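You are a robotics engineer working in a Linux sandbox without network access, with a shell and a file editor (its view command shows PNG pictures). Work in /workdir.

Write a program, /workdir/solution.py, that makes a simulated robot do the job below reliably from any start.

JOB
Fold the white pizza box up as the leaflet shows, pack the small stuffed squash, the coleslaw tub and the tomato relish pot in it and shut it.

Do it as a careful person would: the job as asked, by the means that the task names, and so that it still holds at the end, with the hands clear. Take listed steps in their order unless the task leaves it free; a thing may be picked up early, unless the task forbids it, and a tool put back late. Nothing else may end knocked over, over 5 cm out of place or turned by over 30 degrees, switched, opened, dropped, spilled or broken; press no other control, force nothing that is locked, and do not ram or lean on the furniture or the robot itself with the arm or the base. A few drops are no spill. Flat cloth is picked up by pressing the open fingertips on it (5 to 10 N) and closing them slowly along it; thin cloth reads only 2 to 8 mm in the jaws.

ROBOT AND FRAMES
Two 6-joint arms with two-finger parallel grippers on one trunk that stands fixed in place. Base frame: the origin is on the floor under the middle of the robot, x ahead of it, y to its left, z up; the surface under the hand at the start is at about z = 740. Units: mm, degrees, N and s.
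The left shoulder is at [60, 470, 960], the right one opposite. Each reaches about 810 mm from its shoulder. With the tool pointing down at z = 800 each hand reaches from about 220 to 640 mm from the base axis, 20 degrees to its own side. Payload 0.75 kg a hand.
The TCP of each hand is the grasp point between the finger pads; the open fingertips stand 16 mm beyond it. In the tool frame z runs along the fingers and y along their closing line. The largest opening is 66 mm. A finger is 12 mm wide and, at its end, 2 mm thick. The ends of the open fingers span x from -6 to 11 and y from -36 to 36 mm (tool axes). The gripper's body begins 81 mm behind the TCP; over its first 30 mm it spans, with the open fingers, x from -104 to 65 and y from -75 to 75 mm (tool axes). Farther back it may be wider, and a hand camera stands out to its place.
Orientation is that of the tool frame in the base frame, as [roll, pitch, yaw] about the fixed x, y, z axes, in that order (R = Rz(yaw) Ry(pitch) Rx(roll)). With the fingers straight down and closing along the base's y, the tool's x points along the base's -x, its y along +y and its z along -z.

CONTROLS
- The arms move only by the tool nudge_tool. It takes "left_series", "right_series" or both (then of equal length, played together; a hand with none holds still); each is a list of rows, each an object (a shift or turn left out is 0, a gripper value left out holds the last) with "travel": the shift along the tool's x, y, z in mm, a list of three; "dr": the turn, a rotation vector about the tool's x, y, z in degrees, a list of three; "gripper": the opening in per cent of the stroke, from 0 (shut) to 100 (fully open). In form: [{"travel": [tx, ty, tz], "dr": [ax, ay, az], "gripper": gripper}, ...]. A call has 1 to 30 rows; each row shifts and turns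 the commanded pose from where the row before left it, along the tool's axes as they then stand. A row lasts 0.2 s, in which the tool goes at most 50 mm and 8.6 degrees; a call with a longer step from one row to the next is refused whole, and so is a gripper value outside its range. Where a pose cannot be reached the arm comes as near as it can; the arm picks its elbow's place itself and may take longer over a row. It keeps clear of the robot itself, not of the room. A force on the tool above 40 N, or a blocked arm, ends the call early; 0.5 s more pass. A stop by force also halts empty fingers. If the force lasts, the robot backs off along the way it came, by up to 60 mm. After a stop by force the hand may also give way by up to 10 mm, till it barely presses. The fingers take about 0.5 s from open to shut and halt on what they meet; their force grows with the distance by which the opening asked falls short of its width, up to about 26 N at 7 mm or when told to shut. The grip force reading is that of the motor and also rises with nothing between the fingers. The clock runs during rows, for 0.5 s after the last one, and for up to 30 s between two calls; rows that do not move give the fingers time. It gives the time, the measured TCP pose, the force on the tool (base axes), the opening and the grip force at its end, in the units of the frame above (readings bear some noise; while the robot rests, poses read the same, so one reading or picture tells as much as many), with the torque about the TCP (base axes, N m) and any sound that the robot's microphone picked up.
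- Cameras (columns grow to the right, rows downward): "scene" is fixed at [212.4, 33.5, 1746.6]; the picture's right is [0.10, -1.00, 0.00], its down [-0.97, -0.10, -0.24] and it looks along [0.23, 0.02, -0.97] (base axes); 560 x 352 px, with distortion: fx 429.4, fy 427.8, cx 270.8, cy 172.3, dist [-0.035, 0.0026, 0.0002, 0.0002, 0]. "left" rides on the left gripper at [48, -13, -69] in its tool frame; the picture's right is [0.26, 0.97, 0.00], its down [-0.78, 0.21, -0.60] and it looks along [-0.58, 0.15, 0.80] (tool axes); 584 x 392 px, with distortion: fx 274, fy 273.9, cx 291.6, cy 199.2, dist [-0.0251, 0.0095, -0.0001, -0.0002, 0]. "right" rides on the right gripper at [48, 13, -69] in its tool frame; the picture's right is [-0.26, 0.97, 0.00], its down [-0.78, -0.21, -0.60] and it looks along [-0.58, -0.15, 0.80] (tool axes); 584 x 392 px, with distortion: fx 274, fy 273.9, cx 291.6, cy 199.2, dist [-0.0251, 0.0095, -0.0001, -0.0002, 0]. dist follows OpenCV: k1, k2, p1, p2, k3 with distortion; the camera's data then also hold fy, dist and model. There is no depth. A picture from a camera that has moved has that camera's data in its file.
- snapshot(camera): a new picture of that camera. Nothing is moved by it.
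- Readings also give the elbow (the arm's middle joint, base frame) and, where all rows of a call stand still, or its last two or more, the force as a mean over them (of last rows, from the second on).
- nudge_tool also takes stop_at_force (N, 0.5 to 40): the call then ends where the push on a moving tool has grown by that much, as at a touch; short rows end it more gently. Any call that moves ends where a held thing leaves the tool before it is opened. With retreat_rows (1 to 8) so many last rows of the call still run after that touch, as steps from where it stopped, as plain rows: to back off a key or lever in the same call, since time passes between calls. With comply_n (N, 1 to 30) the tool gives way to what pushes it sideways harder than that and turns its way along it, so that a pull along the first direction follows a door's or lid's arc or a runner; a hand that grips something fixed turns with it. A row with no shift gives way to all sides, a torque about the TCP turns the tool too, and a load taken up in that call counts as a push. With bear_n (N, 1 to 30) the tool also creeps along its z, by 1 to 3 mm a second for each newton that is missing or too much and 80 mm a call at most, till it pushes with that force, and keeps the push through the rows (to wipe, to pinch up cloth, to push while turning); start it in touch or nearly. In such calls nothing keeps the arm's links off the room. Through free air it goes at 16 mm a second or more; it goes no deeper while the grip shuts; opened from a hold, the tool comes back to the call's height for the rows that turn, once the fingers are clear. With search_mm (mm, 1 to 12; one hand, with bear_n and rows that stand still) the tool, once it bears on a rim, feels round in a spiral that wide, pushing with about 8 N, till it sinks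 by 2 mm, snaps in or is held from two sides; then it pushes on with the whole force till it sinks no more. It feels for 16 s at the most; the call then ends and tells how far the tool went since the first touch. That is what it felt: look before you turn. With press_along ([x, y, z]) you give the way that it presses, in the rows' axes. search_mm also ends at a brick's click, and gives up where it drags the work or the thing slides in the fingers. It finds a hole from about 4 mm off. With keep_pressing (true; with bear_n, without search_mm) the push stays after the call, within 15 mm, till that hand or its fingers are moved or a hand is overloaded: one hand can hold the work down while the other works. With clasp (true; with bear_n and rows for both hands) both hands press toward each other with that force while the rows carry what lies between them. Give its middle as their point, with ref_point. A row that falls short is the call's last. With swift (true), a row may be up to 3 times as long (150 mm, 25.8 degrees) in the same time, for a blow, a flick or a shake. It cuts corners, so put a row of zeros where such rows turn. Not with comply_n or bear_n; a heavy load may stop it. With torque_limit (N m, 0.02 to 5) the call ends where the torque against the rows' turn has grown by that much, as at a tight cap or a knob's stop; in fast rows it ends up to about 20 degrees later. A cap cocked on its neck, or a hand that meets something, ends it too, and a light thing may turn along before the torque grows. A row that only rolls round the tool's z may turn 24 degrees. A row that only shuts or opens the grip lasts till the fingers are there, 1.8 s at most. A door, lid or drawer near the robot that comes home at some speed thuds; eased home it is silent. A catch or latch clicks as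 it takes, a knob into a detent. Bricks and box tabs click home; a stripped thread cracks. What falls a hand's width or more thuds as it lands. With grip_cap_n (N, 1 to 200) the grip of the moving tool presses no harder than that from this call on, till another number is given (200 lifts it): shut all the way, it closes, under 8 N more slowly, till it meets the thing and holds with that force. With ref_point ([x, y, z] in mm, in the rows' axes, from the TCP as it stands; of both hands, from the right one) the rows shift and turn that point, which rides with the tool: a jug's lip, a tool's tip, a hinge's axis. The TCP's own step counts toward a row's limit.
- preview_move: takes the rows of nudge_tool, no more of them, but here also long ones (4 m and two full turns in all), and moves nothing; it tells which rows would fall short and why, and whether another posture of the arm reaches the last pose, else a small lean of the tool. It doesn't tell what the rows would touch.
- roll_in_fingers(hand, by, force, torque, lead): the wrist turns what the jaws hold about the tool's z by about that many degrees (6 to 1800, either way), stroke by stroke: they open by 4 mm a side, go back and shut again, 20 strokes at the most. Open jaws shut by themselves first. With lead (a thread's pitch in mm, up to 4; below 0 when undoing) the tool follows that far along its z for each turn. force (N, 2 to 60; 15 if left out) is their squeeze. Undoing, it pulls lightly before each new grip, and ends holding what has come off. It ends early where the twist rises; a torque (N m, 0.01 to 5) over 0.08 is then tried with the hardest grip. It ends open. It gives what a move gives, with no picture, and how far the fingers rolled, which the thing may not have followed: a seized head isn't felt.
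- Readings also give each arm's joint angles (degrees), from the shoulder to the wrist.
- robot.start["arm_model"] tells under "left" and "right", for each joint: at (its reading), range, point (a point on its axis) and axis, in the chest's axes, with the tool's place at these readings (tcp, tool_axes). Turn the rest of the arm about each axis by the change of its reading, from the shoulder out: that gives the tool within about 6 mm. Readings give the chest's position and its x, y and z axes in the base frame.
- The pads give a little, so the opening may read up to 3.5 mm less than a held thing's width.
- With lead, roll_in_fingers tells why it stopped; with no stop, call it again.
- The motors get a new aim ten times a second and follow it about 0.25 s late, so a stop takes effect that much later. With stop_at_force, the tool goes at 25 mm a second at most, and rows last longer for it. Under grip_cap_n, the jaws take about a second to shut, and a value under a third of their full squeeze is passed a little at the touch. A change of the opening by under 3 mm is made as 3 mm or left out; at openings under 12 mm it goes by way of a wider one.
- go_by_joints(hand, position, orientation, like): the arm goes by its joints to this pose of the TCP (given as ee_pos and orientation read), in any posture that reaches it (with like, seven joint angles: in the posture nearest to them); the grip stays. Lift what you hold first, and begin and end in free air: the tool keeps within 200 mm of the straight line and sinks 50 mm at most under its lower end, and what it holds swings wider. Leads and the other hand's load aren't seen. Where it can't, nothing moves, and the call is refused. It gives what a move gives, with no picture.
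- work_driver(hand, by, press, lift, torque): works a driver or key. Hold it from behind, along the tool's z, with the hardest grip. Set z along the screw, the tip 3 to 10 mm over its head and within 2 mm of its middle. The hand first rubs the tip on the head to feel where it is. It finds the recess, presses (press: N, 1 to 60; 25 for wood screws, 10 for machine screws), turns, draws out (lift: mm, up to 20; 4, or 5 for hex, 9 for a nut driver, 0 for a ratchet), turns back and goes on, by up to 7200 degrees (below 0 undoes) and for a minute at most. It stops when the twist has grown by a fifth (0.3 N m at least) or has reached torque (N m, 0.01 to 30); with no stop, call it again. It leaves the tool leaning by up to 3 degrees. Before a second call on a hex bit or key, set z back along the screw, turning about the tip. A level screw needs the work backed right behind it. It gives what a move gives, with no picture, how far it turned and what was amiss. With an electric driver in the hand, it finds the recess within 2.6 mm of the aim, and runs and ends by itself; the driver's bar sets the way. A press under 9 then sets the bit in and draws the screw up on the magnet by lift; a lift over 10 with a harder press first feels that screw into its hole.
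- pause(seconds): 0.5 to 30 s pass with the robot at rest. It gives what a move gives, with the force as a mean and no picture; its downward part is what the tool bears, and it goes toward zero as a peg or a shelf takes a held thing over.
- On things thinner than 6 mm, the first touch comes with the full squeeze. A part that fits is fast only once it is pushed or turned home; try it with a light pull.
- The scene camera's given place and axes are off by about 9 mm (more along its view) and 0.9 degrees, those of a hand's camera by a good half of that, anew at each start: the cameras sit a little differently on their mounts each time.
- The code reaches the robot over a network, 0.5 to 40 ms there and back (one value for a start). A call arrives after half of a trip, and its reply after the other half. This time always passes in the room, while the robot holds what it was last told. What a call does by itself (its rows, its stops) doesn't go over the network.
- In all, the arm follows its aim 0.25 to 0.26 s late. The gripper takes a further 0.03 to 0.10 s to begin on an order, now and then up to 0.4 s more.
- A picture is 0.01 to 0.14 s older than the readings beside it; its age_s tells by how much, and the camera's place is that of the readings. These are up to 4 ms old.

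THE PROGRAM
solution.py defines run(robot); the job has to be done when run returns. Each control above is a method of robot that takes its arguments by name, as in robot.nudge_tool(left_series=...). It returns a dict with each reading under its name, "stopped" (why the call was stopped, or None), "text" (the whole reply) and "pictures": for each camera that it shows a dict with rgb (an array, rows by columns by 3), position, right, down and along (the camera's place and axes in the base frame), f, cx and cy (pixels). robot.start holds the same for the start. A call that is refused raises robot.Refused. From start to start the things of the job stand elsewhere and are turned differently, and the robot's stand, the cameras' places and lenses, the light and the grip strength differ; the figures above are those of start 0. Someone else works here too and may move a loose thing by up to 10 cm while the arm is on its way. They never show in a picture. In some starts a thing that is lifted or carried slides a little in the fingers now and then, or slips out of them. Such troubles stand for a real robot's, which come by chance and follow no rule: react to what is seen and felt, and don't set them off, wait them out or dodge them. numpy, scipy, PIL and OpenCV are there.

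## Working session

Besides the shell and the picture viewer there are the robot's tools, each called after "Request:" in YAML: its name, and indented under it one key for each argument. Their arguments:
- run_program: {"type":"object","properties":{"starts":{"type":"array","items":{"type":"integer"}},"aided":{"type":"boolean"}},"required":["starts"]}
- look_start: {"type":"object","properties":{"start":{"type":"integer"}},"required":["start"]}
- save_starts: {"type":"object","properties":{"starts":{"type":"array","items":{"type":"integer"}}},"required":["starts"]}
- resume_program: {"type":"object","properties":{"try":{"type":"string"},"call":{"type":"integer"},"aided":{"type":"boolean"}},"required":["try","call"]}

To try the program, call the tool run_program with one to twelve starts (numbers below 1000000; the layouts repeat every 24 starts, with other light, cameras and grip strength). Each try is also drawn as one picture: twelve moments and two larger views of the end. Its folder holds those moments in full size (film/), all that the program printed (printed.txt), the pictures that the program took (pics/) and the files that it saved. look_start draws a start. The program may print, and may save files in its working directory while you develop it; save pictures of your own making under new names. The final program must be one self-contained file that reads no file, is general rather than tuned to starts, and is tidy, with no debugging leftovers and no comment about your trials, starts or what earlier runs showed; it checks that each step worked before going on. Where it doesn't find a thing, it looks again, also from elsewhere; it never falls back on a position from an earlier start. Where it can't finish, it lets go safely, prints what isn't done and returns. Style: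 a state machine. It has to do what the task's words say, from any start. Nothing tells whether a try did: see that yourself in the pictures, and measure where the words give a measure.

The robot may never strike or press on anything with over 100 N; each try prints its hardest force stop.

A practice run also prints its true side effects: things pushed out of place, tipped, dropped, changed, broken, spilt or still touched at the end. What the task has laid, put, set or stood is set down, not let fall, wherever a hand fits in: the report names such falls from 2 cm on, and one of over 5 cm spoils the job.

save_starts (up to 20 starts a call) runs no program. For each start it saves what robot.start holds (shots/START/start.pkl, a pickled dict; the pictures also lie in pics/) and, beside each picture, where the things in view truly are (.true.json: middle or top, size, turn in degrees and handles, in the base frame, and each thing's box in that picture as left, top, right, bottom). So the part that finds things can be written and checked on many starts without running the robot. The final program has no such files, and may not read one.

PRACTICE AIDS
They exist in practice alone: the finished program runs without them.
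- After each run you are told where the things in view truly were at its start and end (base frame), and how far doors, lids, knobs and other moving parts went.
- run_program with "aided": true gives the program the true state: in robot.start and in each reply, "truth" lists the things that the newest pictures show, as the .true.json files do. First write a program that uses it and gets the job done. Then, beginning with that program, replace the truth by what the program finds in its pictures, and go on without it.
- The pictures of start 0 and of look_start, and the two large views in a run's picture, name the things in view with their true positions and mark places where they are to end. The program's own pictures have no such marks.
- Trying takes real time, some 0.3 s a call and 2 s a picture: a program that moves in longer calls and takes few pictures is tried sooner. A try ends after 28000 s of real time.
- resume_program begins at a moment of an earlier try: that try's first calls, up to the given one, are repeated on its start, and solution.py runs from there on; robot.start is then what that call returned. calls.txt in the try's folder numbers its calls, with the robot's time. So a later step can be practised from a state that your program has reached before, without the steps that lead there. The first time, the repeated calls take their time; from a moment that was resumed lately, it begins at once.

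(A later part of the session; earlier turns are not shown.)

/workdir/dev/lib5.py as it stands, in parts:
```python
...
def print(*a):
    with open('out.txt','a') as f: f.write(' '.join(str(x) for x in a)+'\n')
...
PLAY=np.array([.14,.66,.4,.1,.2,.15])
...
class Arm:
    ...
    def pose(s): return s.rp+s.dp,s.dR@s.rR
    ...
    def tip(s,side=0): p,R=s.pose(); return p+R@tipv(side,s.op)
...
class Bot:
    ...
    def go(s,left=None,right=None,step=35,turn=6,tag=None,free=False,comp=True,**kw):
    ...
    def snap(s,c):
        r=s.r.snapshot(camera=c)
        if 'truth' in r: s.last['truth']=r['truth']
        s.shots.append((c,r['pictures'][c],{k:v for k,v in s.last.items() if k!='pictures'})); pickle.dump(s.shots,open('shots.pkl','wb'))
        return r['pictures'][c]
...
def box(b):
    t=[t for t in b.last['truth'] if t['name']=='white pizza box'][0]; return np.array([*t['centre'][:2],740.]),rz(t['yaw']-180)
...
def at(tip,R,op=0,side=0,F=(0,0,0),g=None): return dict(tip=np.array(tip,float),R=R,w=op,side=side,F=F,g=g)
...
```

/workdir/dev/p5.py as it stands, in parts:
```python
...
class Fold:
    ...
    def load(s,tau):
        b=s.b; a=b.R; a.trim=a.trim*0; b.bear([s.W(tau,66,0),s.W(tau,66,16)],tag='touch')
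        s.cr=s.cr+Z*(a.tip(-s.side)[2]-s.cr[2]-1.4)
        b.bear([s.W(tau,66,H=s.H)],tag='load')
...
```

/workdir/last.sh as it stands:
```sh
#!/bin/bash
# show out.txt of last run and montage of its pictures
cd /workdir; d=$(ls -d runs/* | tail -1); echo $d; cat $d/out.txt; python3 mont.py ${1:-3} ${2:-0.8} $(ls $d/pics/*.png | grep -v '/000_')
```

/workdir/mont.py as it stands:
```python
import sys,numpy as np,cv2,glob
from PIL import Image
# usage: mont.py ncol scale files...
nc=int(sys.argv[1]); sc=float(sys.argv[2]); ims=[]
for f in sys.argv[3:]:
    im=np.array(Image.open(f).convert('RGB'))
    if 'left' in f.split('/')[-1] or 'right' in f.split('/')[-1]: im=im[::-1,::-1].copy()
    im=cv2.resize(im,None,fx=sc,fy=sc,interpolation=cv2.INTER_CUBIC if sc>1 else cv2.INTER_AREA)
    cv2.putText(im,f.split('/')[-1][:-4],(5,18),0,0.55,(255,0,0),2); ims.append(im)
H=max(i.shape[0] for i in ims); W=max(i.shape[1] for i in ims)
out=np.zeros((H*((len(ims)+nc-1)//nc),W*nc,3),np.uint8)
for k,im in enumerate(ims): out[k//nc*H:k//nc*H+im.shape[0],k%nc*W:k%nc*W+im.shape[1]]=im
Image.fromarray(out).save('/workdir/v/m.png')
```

```bash
cd /workdir && ./last.sh 2 0.9 | cut -c1-175 | sed 's/ r e \[[^]]*\]//'
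```

```text
runs/048_start12
load tips [422.0 -130.7 742.5] [422.2 -196.6 742.3] F [1.5 1.9 16.9] op 65.9 0.0 box 422,-164,741 0 0
drag tips [412.8 -185.1 743.0] [414.1 -250.2 742.6] F [2.6 5.8 9.4] op 65.1 0.0 box 415,-208,741 1 0
up tips [421.5 -197.8 830.1] [421.4 -263.7 829.9] F [-0.1 -0.7 -2.1] op 65.9 0.0 box 416,-210,742 1 0
touch tips [261.8 -213.0 739.9] [327.6 -211.3 742.9] F [1.4 3.1 18.9] op 65.9 0.0 box 416,-210,741 1 0
load tips [262.1 -213.0 739.9] [327.6 -211.4 742.7] F [-3.0 2.8 25.8] op 65.5 0.0 box 416,-210,741 1 0
grip tips [266.1 -213.7 740.1] [327.2 -211.8 742.7] F [-3.6 -2.0 21.8] op 61.2 8.7 box 415,-210,741 1 0
stroke tips [269.4 -215.1 755.9] [327.9 -213.3 742.3] F [-5.9 -4.1 27.5] op 60.1 9.1 rs=20 box 415,-210,741 1 0
stroke tips [276.7 -215.6 769.4] [325.4 -214.1 742.2] F [-4.4 -3.1 25.0] op 55.8 7.1 rs=39 box 415,-210,741 1 0
stroke tips [285.5 -215.9 777.7] [320.7 -215.1 742.3] F [-5.1 -4.3 26.0] op 49.9 4.9 rs=54 box 415,-210,741 1 0
back 55 tips [251.3 -213.4 744.0] [316.0 -212.0 742.5] F [-3.8 3.1 18.2] op 64.7 0.1 rs=22 box 415,-210,741 1 0
touch tips [272.2 -213.4 742.6] [337.7 -212.9 742.6] F [0.0 1.5 20.0] op 65.5 0.0 box 419,-210,741 1 0
load tips [271.9 -213.5 742.2] [337.8 -212.9 742.6] F [0.1 2.7 24.9] op 65.9 0.1 box 419,-210,741 1 0
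grip tips [273.6 -213.8 742.2] [337.6 -213.0 742.6] F [0.6 -0.5 21.4] op 64.0 9.2 box 418,-210,741 1 0
stroke tips [280.0 -215.1 758.6] [337.9 -214.3 742.5] F [-3.4 -3.6 23.9] op 60.1 8.0 rs=46 box 418,-210,741 1 0
stroke tips [292.0 -215.7 770.0] [336.9 -215.0 742.0] F [-3.1 -2.6 27.4] op 53.0 8.9 rs=69 box 418,-210,741 1 0
stroke tips [312.4 -215.9 767.8] [336.2 -215.5 742.0] F [1.8 0.6 19.3] op 35.1 0.1 rs=106 box 418,-210,741 1 0
STOP stopped in row 1 (right hand): the held thing left the tool; the commanded pose is now the measured one []
close tips [310.2 -216.4 766.3] [332.4 -216.2 741.3] F [-0.4 -0.9 7.6] op 33.5 0.1 box 418,-210,741 1 0 stopped in row 1 (right hand): the held thing left th
back 114 tips [267.4 -213.5 742.9] [332.1 -213.2 742.7] F [-2.2 -0.8 14.7] op 64.7 0.0 rs=56 box 418,-210,741 1 0
touch tips [295.1 -213.3 742.8] [360.6 -212.4 742.9] F [2.3 0.5 17.0] op 65.5 0.2 box 421,-210,741 1 0
load tips [295.8 -213.4 742.5] [360.9 -212.4 742.7] F [-0.5 1.3 27.1] op 65.1 0.1 box 421,-210,741 1 0
grip tips [303.5 -214.7 742.1] [360.0 -213.1 742.9] F [3.4 3.0 18.7] op 56.6 3.6 rs=66 box 421,-210,741 1 0
stroke tips [314.8 -215.4 755.0] [360.8 -214.2 742.6] F [-0.6 -1.4 20.0] op 47.6 0.0 rs=92 box 421,-210,741 1 0
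stroke tips [329.7 -215.9 760.8] [360.8 -215.2 742.1] F [-0.6 -0.8 20.9] op 36.3 0.0 rs=118 box 421,-210,741 1 0
stroke tips [341.7 -215.6 759.0] [357.2 -215.4 742.1] F [-4.1 -0.3 23.5] op 23.0 3.2 rs=139 rbe=-6 rfe=-7 box 421,-210,741 1 0
close tips [336.7 -215.8 764.2] [357.3 -215.4 741.3] F [0.3 -0.8 18.6] op 30.8 0.0 rs=129 rbe=-0 rfe=-0 box 421,-210,741 1 0
back 135 tips [291.3 -213.7 743.6] [356.7 -213.0 742.9] F [-0.9 2.4 15.4] op 65.5 0.1 rs=72 box 421,-210,741 1 0
touch tips [306.7 -211.9 742.8] [372.6 -210.7 743.0] F [1.7 2.3 18.3] op 65.9 0.0 box 422,-210,741 1 0
load tips [307.1 -212.0 742.6] [372.6 -210.8 742.8] F [-0.8 0.9 26.6] op 65.5 0.1 box 422,-210,741 1 0
sweep tips [327.2 -213.6 770.6] [373.1 -212.8 741.8] F [-4.5 -3.3 19.6] op 54.2 0.2 rs=108 box 422,-210,741 1 0
sweep tips [340.8 -213.3 759.4] [370.0 -212.8 742.3] F [2.2 1.5 15.3] op 33.9 2.9 rs=137 rfe=-5 rbe=-5 box 421,-210,741 1 0
STOP stopped in row 7 (right hand): the force on the tool passed its limit at 51 N (the readings are from after the stop); the commanded pose is now the measured one []
flat tips [340.2 -211.0 759.5] [380.0 -210.3 759.1] F [-4.9 -3.2 5.2] op 39.8 0.9 rfe=-8 rbe=-8 box 422,-210,741 1 0 stopped in row 7 (right hand): the force
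pause rs=134 rfe=-2 rbe=-2 box 423,-209,741 1 0
left tips [309.5 -213.8 824.2] [375.4 -213.1 823.8] F [0.1 0.1 -3.0] op 65.9 0.0 rs=79 box 434,-212,741 0 0
touch tips [522.4 -211.5 742.4] [587.8 -211.8 739.8] F [6.6 3.7 17.4] op 65.5 0.1 box 434,-212,741 0 0
load tips [522.4 -211.5 742.2] [587.9 -211.8 739.8] F [12.2 3.0 26.9] op 65.5 0.1 box 434,-212,741 0 0
grip tips [522.7 -211.5 742.4] [584.7 -211.7 740.0] F [6.0 2.1 19.3] op 62.0 8.3 box 434,-212,741 0 0
stroke tips [519.4 -211.3 743.4] [578.3 -211.4 756.9] F [10.3 3.1 17.1] op 60.5 8.2 ls=20 box 431,-212,741 0 0
stroke tips [519.1 -210.8 744.2] [561.9 -210.4 766.7] F [5.4 1.8 15.0] op 48.4 0.0 ls=14 box 425,-213,741 0 0
stroke tips [517.4 -208.5 744.6] [552.1 -208.5 776.6] F [9.2 2.4 14.8] op 47.2 0.0 box 424,-214,741 0 0
back 55 tips [518.5 -212.7 742.4] [584.4 -210.6 742.0] F [-6.4 -4.7 22.9] op 65.9 0.1 box 423,-214,741 0 0
touch tips [498.8 -212.4 742.5] [564.3 -212.1 742.3] F [4.1 2.3 17.8] op 65.5 0.0 box 414,-215,741 1 0
load tips [498.8 -212.4 742.3] [563.9 -212.2 742.2] F [9.5 2.0 24.0] op 65.1 0.1 box 414,-215,741 1 0
grip tips [498.8 -212.5 742.3] [563.5 -212.2 742.2] F [3.3 1.2 26.9] op 64.7 9.0 box 414,-215,741 1 0
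stroke tips [495.1 -212.7 743.5] [554.9 -213.0 759.6] F [8.9 4.9 15.3] op 62.0 8.6 ls=35 box 411,-215,741 0 0
stroke tips [498.3 -214.0 744.4] [537.7 -213.3 768.1] F [6.9 2.9 13.7] op 46.0 6.1 ls=44 box 397,-218,741 1 0
stroke tips [495.9 -211.8 744.8] [527.3 -211.8 777.4] F [4.6 0.8 24.1] op 45.2 8.0 ls=59 box 396,-218,741 0 0
close tips [495.6 -211.9 744.9] [525.7 -211.6 778.2] F [10.3 3.2 28.4] op 44.9 12.8 ls=61 box 395,-218,741 0 0
back 99 tips [496.8 -212.3 742.2] [562.7 -211.1 742.0] F [-4.5 -3.3 21.7] op 65.9 0.0 ls=28 box 394,-219,741 1 0
touch tips [454.8 -217.7 742.5] [520.7 -217.5 742.1] F [1.1 0.0 18.2] op 65.9 0.0 box 376,-223,741 2 0
load tips [454.8 -217.8 742.5] [520.3 -217.6 741.9] F [5.0 0.8 24.6] op 65.5 0.0 box 376,-223,741 2 0
grip tips [454.8 -217.8 742.5] [519.9 -217.6 741.9] F [4.3 1.4 25.9] op 65.1 7.8 box 376,-223,741 2 0
stroke tips [454.3 -217.4 743.7] [509.5 -217.1 759.2] F [8.8 2.9 15.0] op 57.3 6.8 ls=53 box 374,-223,741 2 0
stroke tips [453.7 -215.8 744.2] [485.3 -215.5 763.0] F [5.0 4.1 13.3] op 36.7 0.2 ls=94 box 373,-223,741 2 0
stroke tips [453.0 -213.3 743.9] [464.4 -213.4 755.7] F [-1.9 1.8 24.5] op 16.4 0.1 ls=130 box 373,-223,741 2 0
close tips [452.6 -213.5 743.9] [470.0 -213.1 762.4] F [1.4 1.7 23.9] op 25.4 0.0 ls=119 box 373,-224,741 2 0
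back 136 tips [455.2 -218.9 742.5] [521.0 -217.5 742.5] F [-4.4 -3.3 22.6] op 65.9 0.1 ls=66 box 372,-224,741 2 0
touch tips [418.7 -221.8 742.6] [484.6 -221.8 742.4] F [5.6 1.6 16.3] op 65.9 0.0 box 365,-226,741 2 0
load tips [418.9 -221.8 742.5] [484.0 -221.8 742.3] F [6.2 2.0 25.4] op 65.1 0.0 box 365,-226,741 2 0
sweep tips [415.7 -218.6 744.1] [459.9 -218.9 770.5] F [6.1 3.8 9.9] op 51.5 0.0 ls=108 box 364,-226,741 2 0
sweep tips [416.0 -220.8 744.7] [445.7 -219.9 761.0] F [1.1 1.1 15.4] op 33.9 3.0 ls=136 lfe=-3 lbe=-3 box 363,-227,741 2 0
flat tips [408.6 -222.6 754.5] [451.5 -222.4 753.4] F [-0.9 -3.6 27.7] op 42.9 1.3 ls=142 lfe=-10 lbe=-10 box 363,-227,741 2 0
pause ls=144 lfe=-16 lbe=-17 box 363,-227,741 2 0
left tips [419.0 -221.3 828.2] [484.5 -221.4 828.0] F [0.5 -0.4 -2.5] op 65.5 0.0 ls=83 lfe=-3 lbe=-4 box 345,-229,741 4 0
ear60 tips [410.4 -126.6 745.2] [413.0 -176.7 742.5] F [-1.6 -1.9 25.1] op 50.3 1.6 lfe=71 box 346,-229,741 4 0
earend tips [406.0 -165.5 743.2] [414.0 -176.9 742.3] F [-3.7 -3.8 23.0] op 14.0 0.1 lfe=127 box 346,-227,741 4 0
pause box 346,-227,741 4 0
left tips [412.0 -112.4 823.8] [416.5 -178.0 819.7] F [-0.3 -0.4 -2.3] op 65.9 0.1 lfe=72 ls=81 box 347,-226,741 4 0
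LIMIT right [58.7 18.2 135.6 24.0 4.7 -20.6] [240.4 -160.5 770.2]
```

View /workdir/runs/047_start12/film.png

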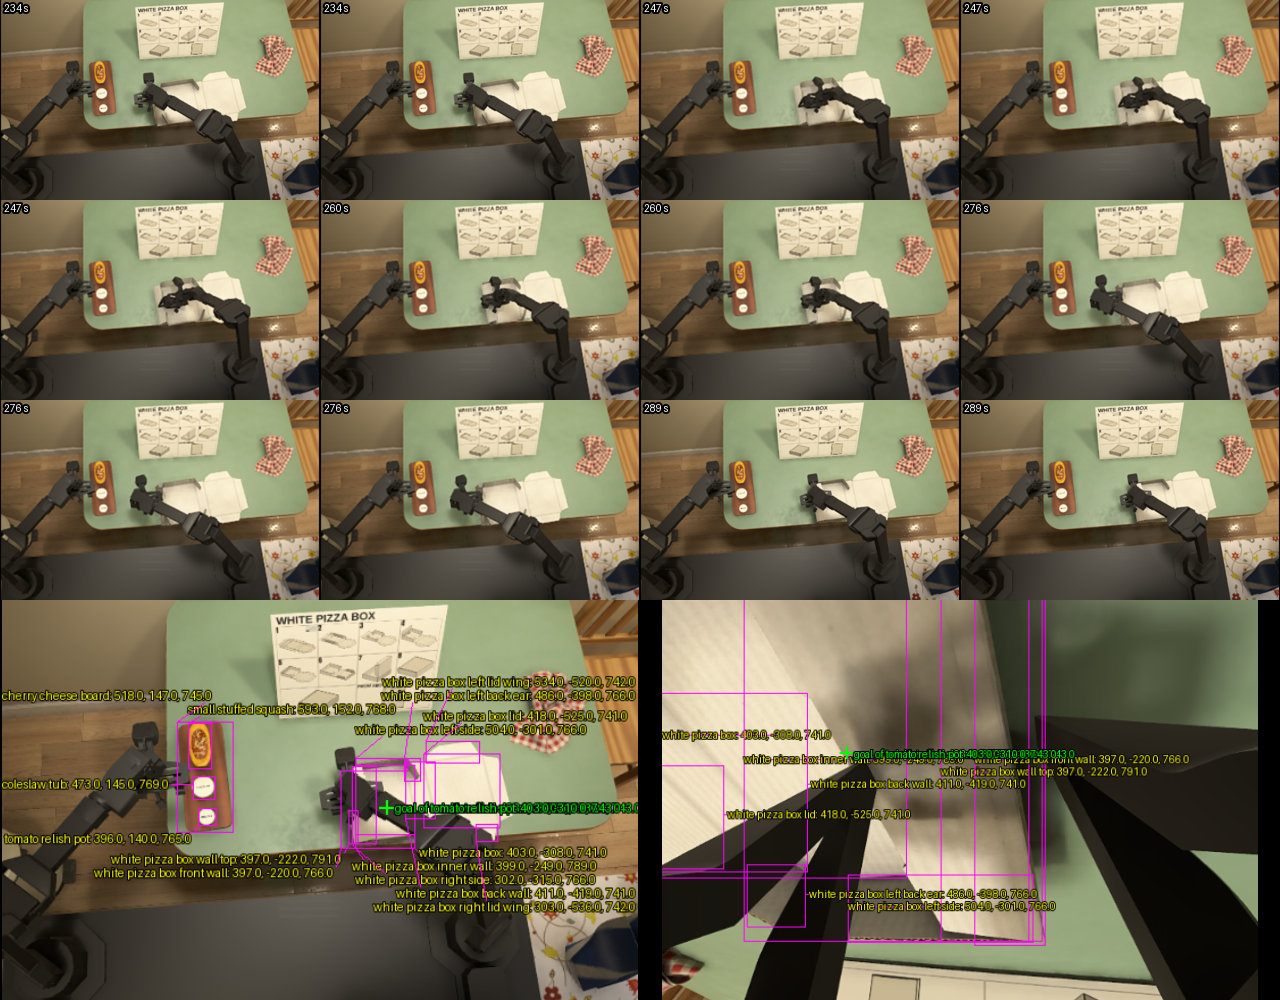

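```bash
cd /workdir && ls runs/047_start12/film runs/047_start12/pics runs/046_start12/film; python3 -c "
import pickle
s=pickle.load(open('runs/047_start12/shots.pkl','rb'))
for t in s[0][2]['truth']:
    if 'front' in t['name'] or 'wall' in t['name'] or 'side' in t['name']: print(t)
" | cut -c1-330
```

```text
runs/046_start12/film:
00_234s.png
01_234s.png
02_247s.png
03_247s.png
04_247s.png
05_260s.png
06_260s.png
07_276s.png
08_276s.png
09_276s.png
10_285s.png
11_285s.png

runs/047_start12/film:
00_234s.png
01_234s.png
02_247s.png
03_247s.png
04_247s.png
05_260s.png
06_260s.png
07_276s.png
08_276s.png
09_276s.png
10_289s.png
11_289s.png

runs/047_start12/pics:
176_right.json
176_right.png
187_right.json
187_right.png
{'name': 'white pizza box inside', 'top': [400.0, -266.0, 743.0], 'size': [176.0, 136.0], 'yaw': -175.0}
{'name': 'white pizza box inner wall', 'centre': [390.0, -148.0, 804.0], 'handles': [[391.0, -152.0, 820.0]], 'moves': 'turns', 'axis': [1.0, 0.09, 0.0], 'pivot': [390.0, -143.0, 781.0], 'now': -1.2, 'shut_open': [90.0, 0.0]}
{'name': 'white pizza box wall top', 'centre': [390.0, -142.0, 778.0], 'moves': 'turns', 'axis': [1.0, 0.09, 0.0], 'pivot': [390.0, -141.0, 774.0], 'now': 62.2, 'shut_open': [90.0, 0.0]}
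{'name': 'white pizza box front wall', 'centre': [391.0, -159.0, 758.0], 'moves': 'turns', 'axis': [1.0, 0.09, 0.0], 'pivot': [393.0, -178.0, 741.0], 'now': 42.1, 'shut_open': [90.0, 0.0]}
{'name': 'white pizza box right front ear', 'centre': [314.0, -180.0, 771.0], 'handles': [[336.0, -172.0, 771.0]], 'moves': 'turns', 'axis': [0.19, 0.02, -0.98], 'pivot': [287.0, -190.0, 766.0], 'now': 74.6, 'shut_open': [90.0, 0.0]}
{'name': 'white pizza box right side', 'centre': [294.0, -273.0, 766.0], 'moves': 'turns', 'axis': [-0.09, 1.0, 0.0], 'pivot': [299.0, -273.0, 741.0], 'now': 78.8, 'shut_open': [90.0, 0.0]}
{'name': 'white pizza box left side', 'centre': [505.0, -255.0, 766.0], 'moves': 'turns', 'axis': [0.09, -1.0, 0.0], 'pivot': [501.0, -255.0, 741.0], 'now': 80.4, 'shut_open': [90.0, 0.0]}
{'name': 'white pizza box back wall', 'centre': [410.0, -375.0, 741.0], 'moves': 'turns', 'axis': [-1.0, -0.09, 0.0], 'pivot': [408.0, -350.0, 741.0], 'now': -0.0, 'shut_open': [90.0, 0.0]}
```

```bash
cd /workdir
tail -12 runs/047_start12/calls.txt | cut -c1-60
cat > dev/e31.py <<'EOF'
def main(b):
    a=b.R; C,B=box(b); out=B@[0,1,0]; t0=a.tip(-1); R=a.pose()[1]
    def W(y,z,V=0,H=0): return at(t0+out*y+Z*z,R,66,-1,-Z*V-out*H)
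    def G(w,tag):
        b.go(right=w,step=4,tag=tag); c,Q=box(b); print('     tip in box',Q.T@(b.R.tip(-1)-c))
    a.play=PLAY*[0,1,0,0,0,0]; a.bias=np.zeros(6)
    G([W(0,0)],'0')
    for z in (3,6,9,12,0,-4,4,7,-3,3,5,-3,3,-5):
        G([W(z*.6-3,z,0,0)],'z%d'%z)
    b.snap('right')
EOF
cat dev/lib5.py dev/p3.py dev/p5.py dev/e31.py > solution.py
```

```text
136 275.7 s snapshot
137 276.6 s nudge_tool
138 277.8 s nudge_tool
139 280.1 s nudge_tool
140 281.7 s nudge_tool
141 283.0 s nudge_tool
142 283.9 s nudge_tool
143 285.3 s nudge_tool
144 287.1 s nudge_tool
145 287.9 s nudge_tool
146 289.0 s nudge_tool
147 289.0 s snapshot
```

```bash
cd /workdir; ls dev; cat dev/e31.py
```

```text
dry.py
e1.py
e10.py
e11.py
e12.py
e13.py
e14.py
e15.py
e16.py
e17.py
e18.py
e19.py
e2.py
e20.py
e21.py
e22.py
e23.py
e24.py
e25.py
e26.py
e27.py
e28.py
e29.py
e3.py
e30.py
e31.py
e4.py
e5.py
e6.py
e7.py
e8.py
e9.py
fing.py
fing2.py
flat.py
flatfit.pkl
fr.py
ik.py
kfit.py
kfit2.py
kfit3.py
kin.py
lag.py
lib0.py
lib1.py
lib2.py
lib4.py
lib5.py
p3.py
p4.py
p5.py
q2.py
rect.py
refine.py
stiff.py
def main(b):
    a=b.R; C,B=box(b); out=B@[0,1,0]; t0=a.tip(-1); R=a.pose()[1]
    def W(y,z,V=0,H=0): return at(t0+out*y+Z*z,R,66,-1,-Z*V-out*H)
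    def G(w,tag):
        b.go(right=w,step=4,tag=tag); c,Q=box(b); print('     tip in box',Q.T@(b.R.tip(-1)-c))
    a.play=PLAY*[0,1,0,0,0,0]; a.bias=np.zeros(6)
    G([W(0,0)],'0')
    for z in (3,6,9,12,0,-4,4,7,-3,3,5,-3,3,-5):
        G([W(z*.6-3,z,0,0)],'z%d'%z)
    b.snap('right')
```

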